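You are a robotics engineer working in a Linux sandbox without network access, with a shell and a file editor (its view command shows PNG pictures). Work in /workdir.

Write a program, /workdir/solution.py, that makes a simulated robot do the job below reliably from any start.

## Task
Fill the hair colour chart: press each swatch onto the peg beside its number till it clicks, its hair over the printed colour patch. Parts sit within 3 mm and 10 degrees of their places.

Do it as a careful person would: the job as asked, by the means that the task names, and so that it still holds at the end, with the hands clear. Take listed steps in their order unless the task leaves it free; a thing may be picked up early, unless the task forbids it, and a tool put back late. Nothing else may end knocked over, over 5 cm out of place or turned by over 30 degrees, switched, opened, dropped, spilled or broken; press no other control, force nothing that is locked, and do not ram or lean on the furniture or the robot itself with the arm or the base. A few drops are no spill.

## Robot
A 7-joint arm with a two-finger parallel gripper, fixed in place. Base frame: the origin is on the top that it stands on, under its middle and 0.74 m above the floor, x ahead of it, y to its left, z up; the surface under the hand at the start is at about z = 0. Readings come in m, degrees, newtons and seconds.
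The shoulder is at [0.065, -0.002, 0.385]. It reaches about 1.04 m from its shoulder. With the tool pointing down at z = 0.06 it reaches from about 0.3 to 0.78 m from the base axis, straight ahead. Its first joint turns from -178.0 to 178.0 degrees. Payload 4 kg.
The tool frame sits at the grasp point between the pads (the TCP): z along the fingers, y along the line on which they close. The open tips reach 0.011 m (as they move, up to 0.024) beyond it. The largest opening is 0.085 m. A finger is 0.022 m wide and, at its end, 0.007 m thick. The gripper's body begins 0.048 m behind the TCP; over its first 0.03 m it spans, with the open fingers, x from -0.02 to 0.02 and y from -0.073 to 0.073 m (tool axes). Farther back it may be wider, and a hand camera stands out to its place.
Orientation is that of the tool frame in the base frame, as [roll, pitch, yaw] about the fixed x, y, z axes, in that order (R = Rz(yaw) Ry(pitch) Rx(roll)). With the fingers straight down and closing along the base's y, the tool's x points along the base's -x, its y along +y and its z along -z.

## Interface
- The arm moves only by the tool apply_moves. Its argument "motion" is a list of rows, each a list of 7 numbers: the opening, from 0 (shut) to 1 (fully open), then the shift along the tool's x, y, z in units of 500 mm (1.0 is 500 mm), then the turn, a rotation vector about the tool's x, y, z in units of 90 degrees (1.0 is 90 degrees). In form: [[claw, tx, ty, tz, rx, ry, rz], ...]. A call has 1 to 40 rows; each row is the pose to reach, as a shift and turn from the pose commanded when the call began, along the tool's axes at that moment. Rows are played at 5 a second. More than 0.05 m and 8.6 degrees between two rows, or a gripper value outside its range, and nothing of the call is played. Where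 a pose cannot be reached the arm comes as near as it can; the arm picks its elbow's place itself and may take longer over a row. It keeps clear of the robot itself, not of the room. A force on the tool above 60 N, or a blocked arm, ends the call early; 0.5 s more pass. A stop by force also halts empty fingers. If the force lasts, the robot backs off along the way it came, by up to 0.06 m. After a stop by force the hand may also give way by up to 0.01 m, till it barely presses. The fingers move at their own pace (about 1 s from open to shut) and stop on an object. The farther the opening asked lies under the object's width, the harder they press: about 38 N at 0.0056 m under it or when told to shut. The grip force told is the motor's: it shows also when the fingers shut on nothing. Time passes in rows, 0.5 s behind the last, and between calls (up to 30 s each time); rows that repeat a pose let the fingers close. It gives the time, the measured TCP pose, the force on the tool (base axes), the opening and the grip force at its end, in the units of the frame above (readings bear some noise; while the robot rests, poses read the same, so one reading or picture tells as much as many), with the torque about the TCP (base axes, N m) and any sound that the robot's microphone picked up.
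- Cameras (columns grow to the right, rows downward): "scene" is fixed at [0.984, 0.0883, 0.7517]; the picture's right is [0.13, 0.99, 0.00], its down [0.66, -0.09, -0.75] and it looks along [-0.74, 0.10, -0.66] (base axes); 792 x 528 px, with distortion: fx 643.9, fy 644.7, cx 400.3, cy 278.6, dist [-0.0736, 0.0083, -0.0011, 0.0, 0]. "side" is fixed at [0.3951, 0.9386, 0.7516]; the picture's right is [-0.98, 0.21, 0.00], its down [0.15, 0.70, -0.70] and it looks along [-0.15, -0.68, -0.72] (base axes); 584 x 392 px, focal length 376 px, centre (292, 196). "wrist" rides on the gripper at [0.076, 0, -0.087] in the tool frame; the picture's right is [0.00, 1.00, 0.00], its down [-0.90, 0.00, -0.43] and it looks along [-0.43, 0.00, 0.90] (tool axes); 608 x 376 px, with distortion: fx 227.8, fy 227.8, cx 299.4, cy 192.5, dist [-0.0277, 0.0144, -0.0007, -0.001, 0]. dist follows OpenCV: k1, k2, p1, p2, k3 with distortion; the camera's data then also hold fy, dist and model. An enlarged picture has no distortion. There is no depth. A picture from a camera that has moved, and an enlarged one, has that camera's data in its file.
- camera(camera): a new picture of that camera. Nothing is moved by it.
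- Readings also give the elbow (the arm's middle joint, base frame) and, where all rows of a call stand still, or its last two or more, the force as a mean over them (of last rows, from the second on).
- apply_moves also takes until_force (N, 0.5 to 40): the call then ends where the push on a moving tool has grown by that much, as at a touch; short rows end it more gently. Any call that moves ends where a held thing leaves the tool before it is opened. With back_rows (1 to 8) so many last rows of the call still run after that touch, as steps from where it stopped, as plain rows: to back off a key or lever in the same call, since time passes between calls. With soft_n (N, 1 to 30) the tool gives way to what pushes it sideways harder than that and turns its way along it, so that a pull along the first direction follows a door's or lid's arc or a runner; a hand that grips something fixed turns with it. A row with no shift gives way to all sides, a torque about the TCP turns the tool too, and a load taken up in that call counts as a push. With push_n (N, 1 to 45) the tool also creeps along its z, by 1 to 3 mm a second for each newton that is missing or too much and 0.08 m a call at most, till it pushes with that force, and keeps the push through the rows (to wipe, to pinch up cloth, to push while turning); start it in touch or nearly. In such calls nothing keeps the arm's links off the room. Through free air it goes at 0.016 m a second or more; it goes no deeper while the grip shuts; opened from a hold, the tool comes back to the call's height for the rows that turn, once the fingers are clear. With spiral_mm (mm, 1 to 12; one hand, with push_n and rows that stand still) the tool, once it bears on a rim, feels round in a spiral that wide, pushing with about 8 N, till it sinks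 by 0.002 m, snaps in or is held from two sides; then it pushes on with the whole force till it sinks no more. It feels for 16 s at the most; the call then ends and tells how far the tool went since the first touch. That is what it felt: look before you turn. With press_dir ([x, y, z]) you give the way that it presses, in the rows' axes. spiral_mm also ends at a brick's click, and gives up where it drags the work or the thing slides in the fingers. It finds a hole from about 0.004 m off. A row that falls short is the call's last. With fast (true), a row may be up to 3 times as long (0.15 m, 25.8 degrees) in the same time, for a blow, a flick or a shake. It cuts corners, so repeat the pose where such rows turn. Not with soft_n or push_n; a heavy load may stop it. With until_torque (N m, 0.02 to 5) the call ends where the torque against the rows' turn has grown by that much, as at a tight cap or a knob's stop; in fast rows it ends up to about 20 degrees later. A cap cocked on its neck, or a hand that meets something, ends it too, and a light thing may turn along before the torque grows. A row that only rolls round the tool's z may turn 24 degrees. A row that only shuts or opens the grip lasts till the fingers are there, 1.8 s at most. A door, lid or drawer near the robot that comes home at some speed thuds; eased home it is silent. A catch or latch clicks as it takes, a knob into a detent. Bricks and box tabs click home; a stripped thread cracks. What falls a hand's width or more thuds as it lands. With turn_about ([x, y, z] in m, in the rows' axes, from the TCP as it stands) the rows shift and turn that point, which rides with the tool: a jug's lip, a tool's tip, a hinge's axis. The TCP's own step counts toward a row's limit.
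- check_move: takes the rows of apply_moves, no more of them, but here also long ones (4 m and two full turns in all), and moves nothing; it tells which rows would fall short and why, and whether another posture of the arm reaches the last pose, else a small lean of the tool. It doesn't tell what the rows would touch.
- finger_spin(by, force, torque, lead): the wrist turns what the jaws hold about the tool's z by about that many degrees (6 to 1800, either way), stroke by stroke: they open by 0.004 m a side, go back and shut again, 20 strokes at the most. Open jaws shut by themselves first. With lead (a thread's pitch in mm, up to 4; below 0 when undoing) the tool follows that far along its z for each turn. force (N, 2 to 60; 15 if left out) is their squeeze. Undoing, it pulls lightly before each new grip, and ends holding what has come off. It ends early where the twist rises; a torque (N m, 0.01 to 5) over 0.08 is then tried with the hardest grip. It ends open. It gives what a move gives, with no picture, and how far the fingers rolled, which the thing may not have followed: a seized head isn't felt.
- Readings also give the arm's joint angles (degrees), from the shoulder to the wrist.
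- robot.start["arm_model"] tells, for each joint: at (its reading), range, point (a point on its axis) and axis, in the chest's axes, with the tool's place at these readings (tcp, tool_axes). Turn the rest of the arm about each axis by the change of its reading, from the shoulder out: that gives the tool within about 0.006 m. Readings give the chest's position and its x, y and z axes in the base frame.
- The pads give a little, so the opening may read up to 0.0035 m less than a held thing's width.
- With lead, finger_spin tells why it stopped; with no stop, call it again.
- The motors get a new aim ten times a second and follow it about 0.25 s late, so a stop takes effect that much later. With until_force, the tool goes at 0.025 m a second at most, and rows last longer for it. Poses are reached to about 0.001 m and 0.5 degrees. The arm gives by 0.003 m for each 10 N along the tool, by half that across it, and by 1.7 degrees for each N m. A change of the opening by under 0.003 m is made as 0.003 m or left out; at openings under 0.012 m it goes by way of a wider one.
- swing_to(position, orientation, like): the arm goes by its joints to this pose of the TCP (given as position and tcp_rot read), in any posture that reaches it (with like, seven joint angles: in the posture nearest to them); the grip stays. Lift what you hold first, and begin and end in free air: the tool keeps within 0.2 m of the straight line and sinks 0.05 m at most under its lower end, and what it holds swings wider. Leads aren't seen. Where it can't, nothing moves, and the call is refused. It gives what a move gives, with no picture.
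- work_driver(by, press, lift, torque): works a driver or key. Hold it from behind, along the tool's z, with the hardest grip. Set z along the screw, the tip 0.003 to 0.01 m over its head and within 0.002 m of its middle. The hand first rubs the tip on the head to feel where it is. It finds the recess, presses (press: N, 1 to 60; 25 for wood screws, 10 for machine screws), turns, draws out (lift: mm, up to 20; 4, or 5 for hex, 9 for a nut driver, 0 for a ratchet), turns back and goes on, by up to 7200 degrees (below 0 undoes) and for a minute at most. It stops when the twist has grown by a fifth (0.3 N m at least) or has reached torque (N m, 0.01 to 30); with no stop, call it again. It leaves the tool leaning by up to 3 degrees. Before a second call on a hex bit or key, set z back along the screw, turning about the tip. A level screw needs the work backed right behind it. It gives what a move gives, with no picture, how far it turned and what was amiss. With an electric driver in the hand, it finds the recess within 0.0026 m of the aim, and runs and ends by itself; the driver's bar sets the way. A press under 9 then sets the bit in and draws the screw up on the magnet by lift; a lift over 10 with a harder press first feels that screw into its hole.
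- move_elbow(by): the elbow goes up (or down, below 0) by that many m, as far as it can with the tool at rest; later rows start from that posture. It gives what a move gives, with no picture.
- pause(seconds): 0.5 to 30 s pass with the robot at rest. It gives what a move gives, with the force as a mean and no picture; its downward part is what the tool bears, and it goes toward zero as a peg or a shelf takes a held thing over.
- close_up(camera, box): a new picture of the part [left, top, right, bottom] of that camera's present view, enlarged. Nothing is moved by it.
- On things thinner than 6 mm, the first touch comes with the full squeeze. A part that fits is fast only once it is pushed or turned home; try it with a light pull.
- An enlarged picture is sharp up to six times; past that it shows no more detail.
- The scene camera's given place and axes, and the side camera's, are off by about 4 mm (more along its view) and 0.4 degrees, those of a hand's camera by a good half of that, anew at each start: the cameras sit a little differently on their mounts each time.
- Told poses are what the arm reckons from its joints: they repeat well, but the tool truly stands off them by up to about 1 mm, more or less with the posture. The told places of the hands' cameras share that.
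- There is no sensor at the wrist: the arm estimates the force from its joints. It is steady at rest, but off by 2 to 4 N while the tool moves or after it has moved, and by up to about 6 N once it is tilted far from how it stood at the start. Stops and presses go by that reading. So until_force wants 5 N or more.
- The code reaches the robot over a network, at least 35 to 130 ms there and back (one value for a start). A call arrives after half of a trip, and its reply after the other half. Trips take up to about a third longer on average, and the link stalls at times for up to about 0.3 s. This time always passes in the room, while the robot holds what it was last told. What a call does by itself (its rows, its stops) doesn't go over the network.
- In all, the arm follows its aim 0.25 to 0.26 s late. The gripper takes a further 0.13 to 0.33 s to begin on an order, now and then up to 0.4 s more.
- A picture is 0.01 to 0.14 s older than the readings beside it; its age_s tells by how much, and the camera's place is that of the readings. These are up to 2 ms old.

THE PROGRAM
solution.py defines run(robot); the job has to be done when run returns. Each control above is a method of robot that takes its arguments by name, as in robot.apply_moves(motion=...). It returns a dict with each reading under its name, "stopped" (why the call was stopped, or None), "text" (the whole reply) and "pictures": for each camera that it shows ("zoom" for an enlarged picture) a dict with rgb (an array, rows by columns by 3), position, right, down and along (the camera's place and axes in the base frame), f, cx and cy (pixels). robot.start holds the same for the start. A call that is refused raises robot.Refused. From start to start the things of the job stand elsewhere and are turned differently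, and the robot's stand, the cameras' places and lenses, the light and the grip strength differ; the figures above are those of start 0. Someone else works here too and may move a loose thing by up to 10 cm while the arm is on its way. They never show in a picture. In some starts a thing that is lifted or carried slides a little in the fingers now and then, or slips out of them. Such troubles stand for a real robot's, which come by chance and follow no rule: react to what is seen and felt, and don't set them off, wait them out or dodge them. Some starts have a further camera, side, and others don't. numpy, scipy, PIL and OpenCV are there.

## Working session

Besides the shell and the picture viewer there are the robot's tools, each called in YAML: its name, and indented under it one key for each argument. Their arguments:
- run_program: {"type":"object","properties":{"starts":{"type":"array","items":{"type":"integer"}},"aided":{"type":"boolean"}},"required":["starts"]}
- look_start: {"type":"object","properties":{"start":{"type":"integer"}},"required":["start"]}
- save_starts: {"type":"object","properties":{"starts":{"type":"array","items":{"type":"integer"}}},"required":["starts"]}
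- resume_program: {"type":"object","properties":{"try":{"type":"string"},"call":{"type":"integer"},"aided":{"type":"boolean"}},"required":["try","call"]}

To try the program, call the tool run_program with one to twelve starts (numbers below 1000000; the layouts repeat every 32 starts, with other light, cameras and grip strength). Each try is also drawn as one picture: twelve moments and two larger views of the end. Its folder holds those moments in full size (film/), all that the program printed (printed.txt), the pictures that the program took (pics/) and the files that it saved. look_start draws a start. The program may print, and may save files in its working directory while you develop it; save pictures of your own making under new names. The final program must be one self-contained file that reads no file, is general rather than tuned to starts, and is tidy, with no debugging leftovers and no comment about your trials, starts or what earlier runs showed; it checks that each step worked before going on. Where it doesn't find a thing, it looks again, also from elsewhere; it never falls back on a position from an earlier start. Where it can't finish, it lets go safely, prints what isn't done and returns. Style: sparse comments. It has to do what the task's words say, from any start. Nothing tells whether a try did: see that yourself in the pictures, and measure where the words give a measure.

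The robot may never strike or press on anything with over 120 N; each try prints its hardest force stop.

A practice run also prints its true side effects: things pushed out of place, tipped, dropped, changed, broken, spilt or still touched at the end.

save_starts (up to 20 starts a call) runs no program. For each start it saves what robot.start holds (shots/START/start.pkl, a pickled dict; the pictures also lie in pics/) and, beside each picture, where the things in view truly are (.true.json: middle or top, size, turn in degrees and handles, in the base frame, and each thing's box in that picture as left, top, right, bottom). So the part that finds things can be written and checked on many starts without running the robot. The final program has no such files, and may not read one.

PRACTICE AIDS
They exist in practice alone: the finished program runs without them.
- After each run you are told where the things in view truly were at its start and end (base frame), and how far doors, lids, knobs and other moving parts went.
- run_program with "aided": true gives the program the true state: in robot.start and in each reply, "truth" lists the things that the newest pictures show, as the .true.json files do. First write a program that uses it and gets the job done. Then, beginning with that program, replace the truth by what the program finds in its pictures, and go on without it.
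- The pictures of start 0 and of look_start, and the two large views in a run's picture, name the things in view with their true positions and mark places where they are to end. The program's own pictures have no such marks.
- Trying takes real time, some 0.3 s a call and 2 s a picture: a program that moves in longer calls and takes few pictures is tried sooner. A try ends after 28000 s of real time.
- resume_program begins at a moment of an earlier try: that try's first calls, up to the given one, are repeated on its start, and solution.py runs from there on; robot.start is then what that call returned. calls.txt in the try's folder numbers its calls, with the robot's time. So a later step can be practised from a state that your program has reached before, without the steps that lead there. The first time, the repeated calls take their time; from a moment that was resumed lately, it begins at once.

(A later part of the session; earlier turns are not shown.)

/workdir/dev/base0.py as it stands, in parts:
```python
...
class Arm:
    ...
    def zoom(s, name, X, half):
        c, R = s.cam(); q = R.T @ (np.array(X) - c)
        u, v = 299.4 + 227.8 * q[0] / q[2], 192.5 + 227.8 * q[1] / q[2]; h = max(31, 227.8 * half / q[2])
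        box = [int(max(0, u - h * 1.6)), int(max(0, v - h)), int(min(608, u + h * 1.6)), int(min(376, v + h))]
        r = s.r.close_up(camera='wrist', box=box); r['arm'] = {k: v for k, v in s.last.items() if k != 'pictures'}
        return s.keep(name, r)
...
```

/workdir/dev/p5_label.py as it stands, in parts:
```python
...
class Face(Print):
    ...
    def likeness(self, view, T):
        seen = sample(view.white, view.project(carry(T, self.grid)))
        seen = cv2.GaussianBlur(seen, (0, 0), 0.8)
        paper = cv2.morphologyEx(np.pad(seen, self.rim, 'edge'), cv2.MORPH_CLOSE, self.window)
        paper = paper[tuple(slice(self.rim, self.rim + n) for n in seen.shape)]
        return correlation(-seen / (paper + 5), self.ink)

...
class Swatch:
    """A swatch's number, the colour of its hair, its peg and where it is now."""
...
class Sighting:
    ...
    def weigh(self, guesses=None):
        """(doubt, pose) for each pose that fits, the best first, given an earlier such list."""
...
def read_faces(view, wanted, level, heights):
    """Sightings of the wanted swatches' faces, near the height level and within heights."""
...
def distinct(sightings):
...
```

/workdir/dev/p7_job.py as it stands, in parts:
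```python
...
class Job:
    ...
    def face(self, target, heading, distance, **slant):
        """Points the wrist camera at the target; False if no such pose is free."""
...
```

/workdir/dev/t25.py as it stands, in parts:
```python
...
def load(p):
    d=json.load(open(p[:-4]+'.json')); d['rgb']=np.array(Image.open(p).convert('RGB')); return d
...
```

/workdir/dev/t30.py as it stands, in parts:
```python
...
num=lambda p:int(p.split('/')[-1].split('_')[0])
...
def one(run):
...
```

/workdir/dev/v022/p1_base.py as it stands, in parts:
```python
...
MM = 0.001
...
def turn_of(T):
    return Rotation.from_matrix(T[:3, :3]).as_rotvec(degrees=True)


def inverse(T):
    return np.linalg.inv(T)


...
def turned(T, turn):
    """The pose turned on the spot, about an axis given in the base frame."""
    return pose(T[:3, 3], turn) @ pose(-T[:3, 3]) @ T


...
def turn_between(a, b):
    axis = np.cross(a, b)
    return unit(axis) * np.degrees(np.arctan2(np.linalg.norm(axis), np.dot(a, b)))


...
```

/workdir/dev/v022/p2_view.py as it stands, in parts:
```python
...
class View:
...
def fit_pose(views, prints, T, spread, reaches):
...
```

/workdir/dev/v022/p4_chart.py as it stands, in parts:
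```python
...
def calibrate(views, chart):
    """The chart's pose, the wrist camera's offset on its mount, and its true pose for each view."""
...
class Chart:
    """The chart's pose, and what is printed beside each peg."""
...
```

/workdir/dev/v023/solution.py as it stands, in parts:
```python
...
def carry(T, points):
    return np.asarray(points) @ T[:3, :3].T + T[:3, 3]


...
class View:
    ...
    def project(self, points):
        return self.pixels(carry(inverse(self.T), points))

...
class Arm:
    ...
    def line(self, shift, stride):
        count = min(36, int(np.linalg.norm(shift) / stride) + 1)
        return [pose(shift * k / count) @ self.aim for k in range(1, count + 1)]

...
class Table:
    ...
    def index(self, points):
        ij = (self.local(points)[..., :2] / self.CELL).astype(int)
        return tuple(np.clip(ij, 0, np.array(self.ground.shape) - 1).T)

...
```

```bash
cd /workdir/dev; python3 lz.py 023_start220 108 192; echo; cat > t32.py <<'E'
from t30 import *
run='023_start220'
fs=sorted(glob.glob(f'../runs/{run}/pics/*zoom.png'),key=num)
close=[View(load(p)) for p in fs[:4]]
T,m,eyes=calibrate(close,max(map(spot_chart,close),key=first)[1])
for v,e in zip(close,eyes): v.T=e
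c=Chart(T,close)
for n in 122,131,138,148,155,165,190:
    v=View(load(next(p for p in fs if num(p)==n)),m); z=0.066
    s=distinct(read_faces(v,{s:s.held_label for s in c.swatches},z,(z-.012,z+.012)))[0]
    seat=c.seat(s.swatch); jaws=v.told[:3,0]*np.sign(v.told[:3,0]@seat[:3,1])
    print(n,'jaws in seat frame',np.round(np.degrees(seat[:3,:3].T@jaws),1)[[0,2]],'lk',round(s.likeness,4))
    for me,T in s.options: print('    opt',round(float(me),4),np.round((inverse(seat)@T)[:3,3]*1000-[0,0,28],1),np.round(turn_of(inverse(seat)@T),1))
    T=s.weigh([(0,seat)])[0][1]; print('    kept',round(s.face.likeness(v,T@Swatch.ON_HEAD),4),np.round((inverse(seat)@T)[:3,3]*1000-[0,0,28],1),np.round(turn_of(inverse(seat)@T),1))
    T=T@Swatch.ON_HEAD
    T,_=fit_pose([v],[s.swatch.label],turned(T,turn_between(T[:3,1],jaws)),[3*MM]*3+[0.03,3,1],[MM,0.7*MM])
    l=s.face.likeness(v,T);T=T@inverse(Swatch.ON_HEAD)
    print('    square',round(l,4),np.round((inverse(seat)@T)[:3,3]*1000-[0,0,28],1),np.round(turn_of(inverse(seat)@T),1))
E
python3 t32.py; python3 lz.py 023_start220 - 115 122 131 165 190 130
```

```text
112 622 [510 588 176] [447 585] | 114 1369 [510 588 176] [444 586] | 121 370 [290 285 186] [276 300] | 122 1312 [290 285 187] [273 301] | 130 381 [288 284 192] [277 300] | 131 1350 [288 284 192] [274 301] | 137 379 [288 283 191] [276 300] | 138 1350 [288 283 191] [273 301] | 146 380 [288 284 191] [277 300] | 148 1350 [288 284 191] [273 301] | 154 382 [289 285 192] [277 301] | 155 1350 [289 285 192] [273 301] | 164 380 [288 285 192] [277 301] | 165 1350 [288 285 191] [273 302] | 181 618 [236 431 167] [167 431] | 182 1368 [236 431 167] [170 430] | 189 362 [352 297 163] [277 301] | 190 1292 [352 298 163] [244 297] | 
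122 jaws in seat frame [-3.8  5.8] lk 0.9895
    opt 0.9605 [-4.4 -1.1 -2.1] [ 1.2 19.8  6.1]
    opt 0.9554 [ 4.1  1.2 -0.9] [  8.6 -11.3   4.4]
    kept 0.989 [ 0.7 -0.9 -5.8] [0.  0.  4.6]
    square 0.9894 [ 1.2  0.8 -5.6] [ 5.9 -2.   4.3]
131 jaws in seat frame [0.6 6. ] lk 0.9889
    opt 0.9596 [-4.6  0.1  3.5] [ 2.1 19.7  1.7]
    opt 0.9537 [4.3 1.8 4.9] [  8.6 -12.2  -0.1]
    kept 0.9875 [ 0.6 -0.1 -0.3] [ 0.  -0.   0.1]
    square 0.9882 [ 1.3  1.5 -0. ] [ 6.  -2.5 -0.2]
138 jaws in seat frame [0.6 6. ] lk 0.9889
    opt 0.9583 [-5.1 -0.5  2.6] [ 2.3 19.7  1.6]
    opt 0.9535 [3.7 1.1 3.9] [  8.3 -12.2  -0.2]
    kept 0.9883 [ 0.  -0.7 -1.2] [ 0. -0.  0.]
    square 0.9888 [ 0.7  1.  -1.1] [ 6.  -2.4 -0.3]
148 jaws in seat frame [0.6 6. ] lk 0.9893
    opt 0.9585 [-5.  -0.2  2.3] [ 2.3 19.5  1.6]
    opt 0.9545 [3.8 1.4 3.8] [  8.3 -12.2  -0.2]
    kept 0.9884 [ 0.1 -0.4 -1.3] [ 0. -0. -0.]
    square 0.9894 [ 0.8  1.2 -1.1] [ 6.  -2.7 -0.3]
155 jaws in seat frame [0.2 5.8] lk 0.9892
    opt 0.957 [-5.   0.4  3.4] [ 2.1 20.1  1.9]
    opt 0.9546 [3.9 2.  4.7] [  8.1 -11.9   0.2]
    kept 0.9883 [ 0.2  0.2 -0.5] [ 0.  -0.   0.3]
    square 0.9891 [ 1.   1.8 -0.2] [ 5.8 -2.7  0.1]
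165 jaws in seat frame [0.8 5.8] lk 0.9881
    opt 0.9602 [-5.2  0.8  3.1] [ 2.3 19.7  1.3]
    opt 0.9542 [3.5 2.3 4.5] [  8.  -11.7  -0.4]
    kept 0.9871 [-0.1  0.5 -0.5] [ 0.  -0.  -0.2]
    square 0.9879 [ 0.6  2.2 -0.3] [ 5.8 -2.4 -0.4]
190 jaws in seat frame [-0.1  0.3] lk 0.9863
    opt 0.9607 [-17.9   0.9   7.9] [-0.6 72.8 -0.8]
    opt 0.9513 [-0.3  1.   0.1] [ 0.2  0.4 -0.7]
    kept 0.9863 [0.2 1.  0.6] [ 0.   0.  -0.6]
    square 0.9864 [0.1 1.1 0.5] [ 0.3  0.1 -0.6]Traceback (most recent call last):
  File "/workdir/dev/lz.py", line 8, in <module>
    p=next(p for p in fs if num(p)==int(n)); im=cv2.resize(cv2.imread(p[:-5]+'.png'),(w,h),interpolation=cv2.INTER_AREA)
StopIteration
```

View /workdir/v/m.png

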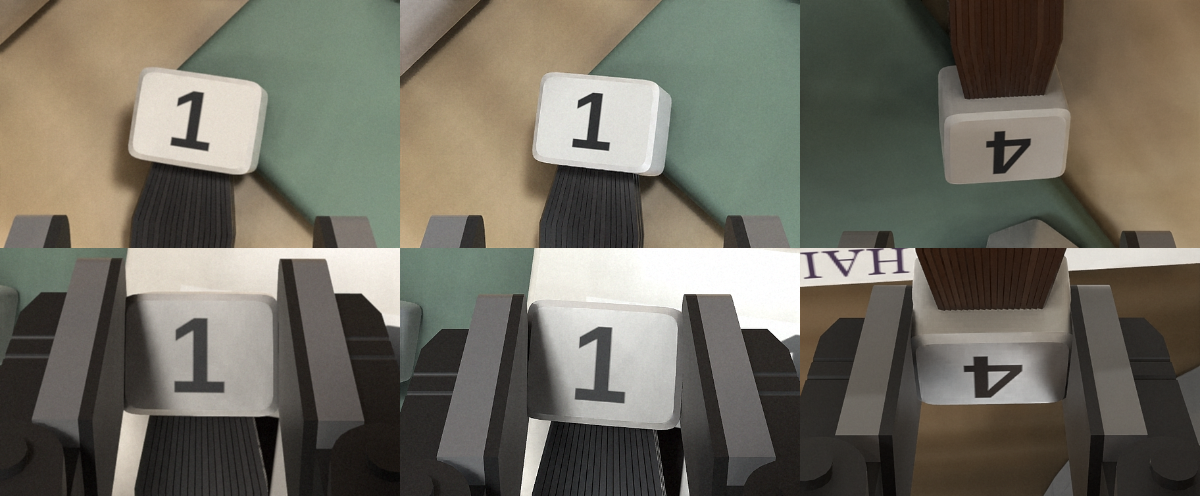

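```bash
cd /workdir/dev; python3 lz.py 023_start220 - 114 122 131 165 182 190
```

```text
(no output)
```

View /workdir/v/m.png

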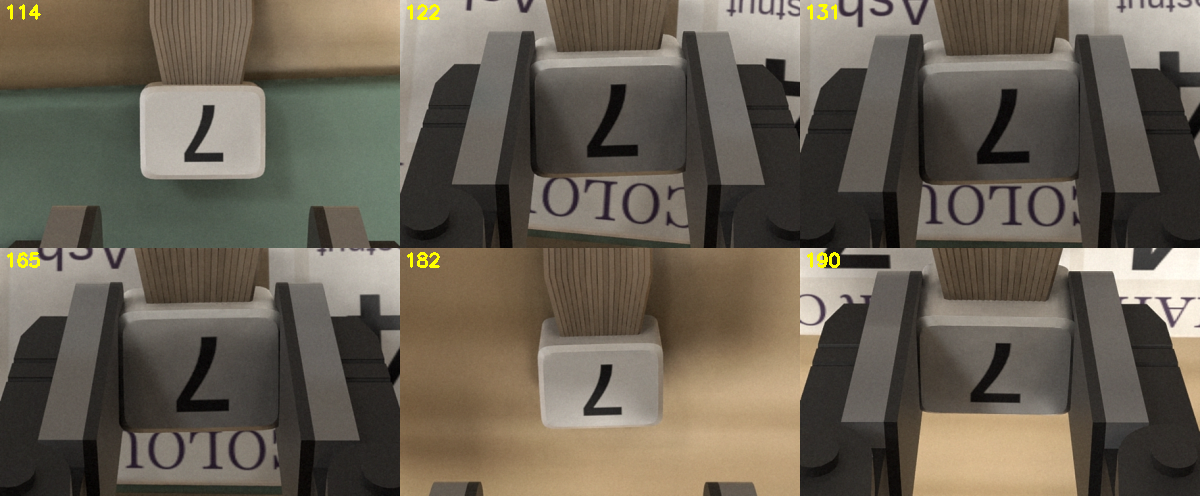

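```bash
cd /workdir/dev; cat > t33.py <<'E'
from t30 import *
run='023_start220'
fs=sorted(glob.glob(f'../runs/{run}/pics/*zoom.png'),key=num)
close=[View(load(p)) for p in fs[:4]]
T,m,eyes=calibrate(close,max(map(spot_chart,close),key=first)[1])
for v,e in zip(close,eyes): v.T=e
c=Chart(T,close)
p=next(p for p in fs if num(p)==131); v=View(load(p),m); z=0.066
s=distinct(read_faces(v,{s:s.held_label for s in c.swatches},z,(z-.012,z+.012)))[0]
seat=c.seat(s.swatch); out=[]
for name,T in [('used',s.weigh([(0,seat)])[0][1])]+[('alt',T) for _,T in s.options[:2]]:
    im=cv2.imread(p); P=np.array(list(itertools.product((-9,9),(-12,12),(0,16))))*MM
    q=v.project(carry(T,P))
    for i,j in itertools.combinations(range(8),2):
        if (P[i]!=P[j]).sum()==1: cv2.line(im,tuple(map(int,q[i])),tuple(map(int,q[j])),(0,255,0),1,cv2.LINE_AA)
    out.append(cv2.putText(cv2.resize(im,(400,248),interpolation=cv2.INTER_AREA),f'{name} {turn_of(inverse(seat)@T)[1]:.0f}',(4,18),0,0.6,(0,255,255),2))
R=one('023_start195'); bad=[n for _,n,a,b in R if not b]; print([(n,b and b[0]) for _,n,a,b in R])
fs=sorted(glob.glob('../runs/023_start195/pics/*zoom.png'),key=num); N=[num(p) for p in fs]
n0=bad[0] if bad else next(n for _,n,a,b in R if b[0]=='52')
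k=N.index(n0)
for p in fs[k-2],fs[k],fs[k+2]:
    out.append(cv2.putText(cv2.resize(cv2.imread(p),(400,248),interpolation=cv2.INTER_AREA),f'195: {num(p)}',(4,18),0,0.6,(0,255,255),2))
cv2.imwrite('../v/m33.png',np.vstack([np.hstack(out[:3]),np.hstack(out[3:])]))
E
python3 t33.py; cmp ../solution.py ../runs/023_start220/solution.py && echo same file
```

```text
[(69, '1'), (97, '4'), (122, '7'), (126, '7'), (151, '8'), (174, '10'), (199, '26'), (225, '34'), (250, '39'), (275, '45'), (298, '48'), (323, None), (342, '52'), (364, '57'), (387, '63'), (410, '71'), (435, '75')]
same file
```

View /workdir/v/m33.png

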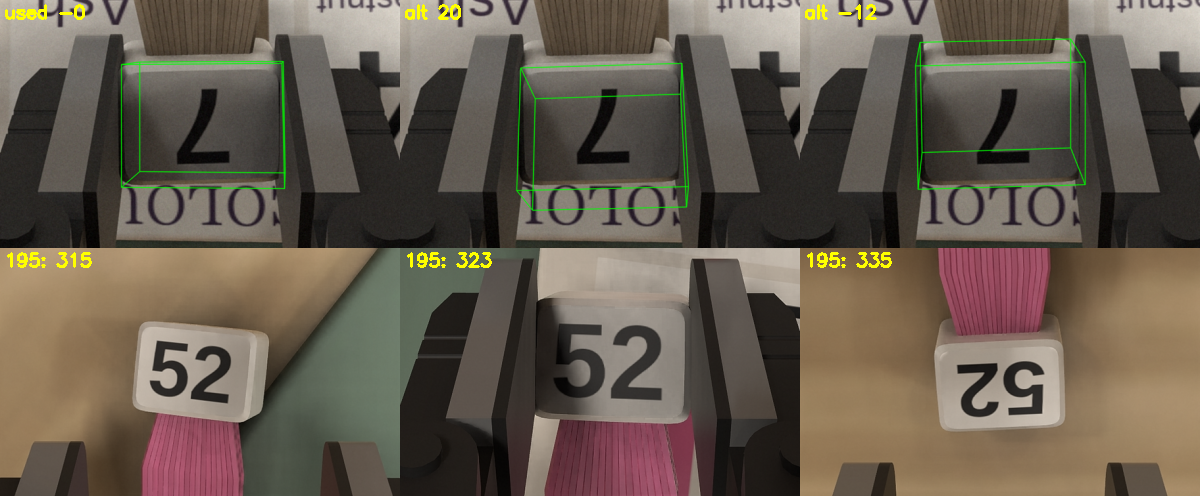

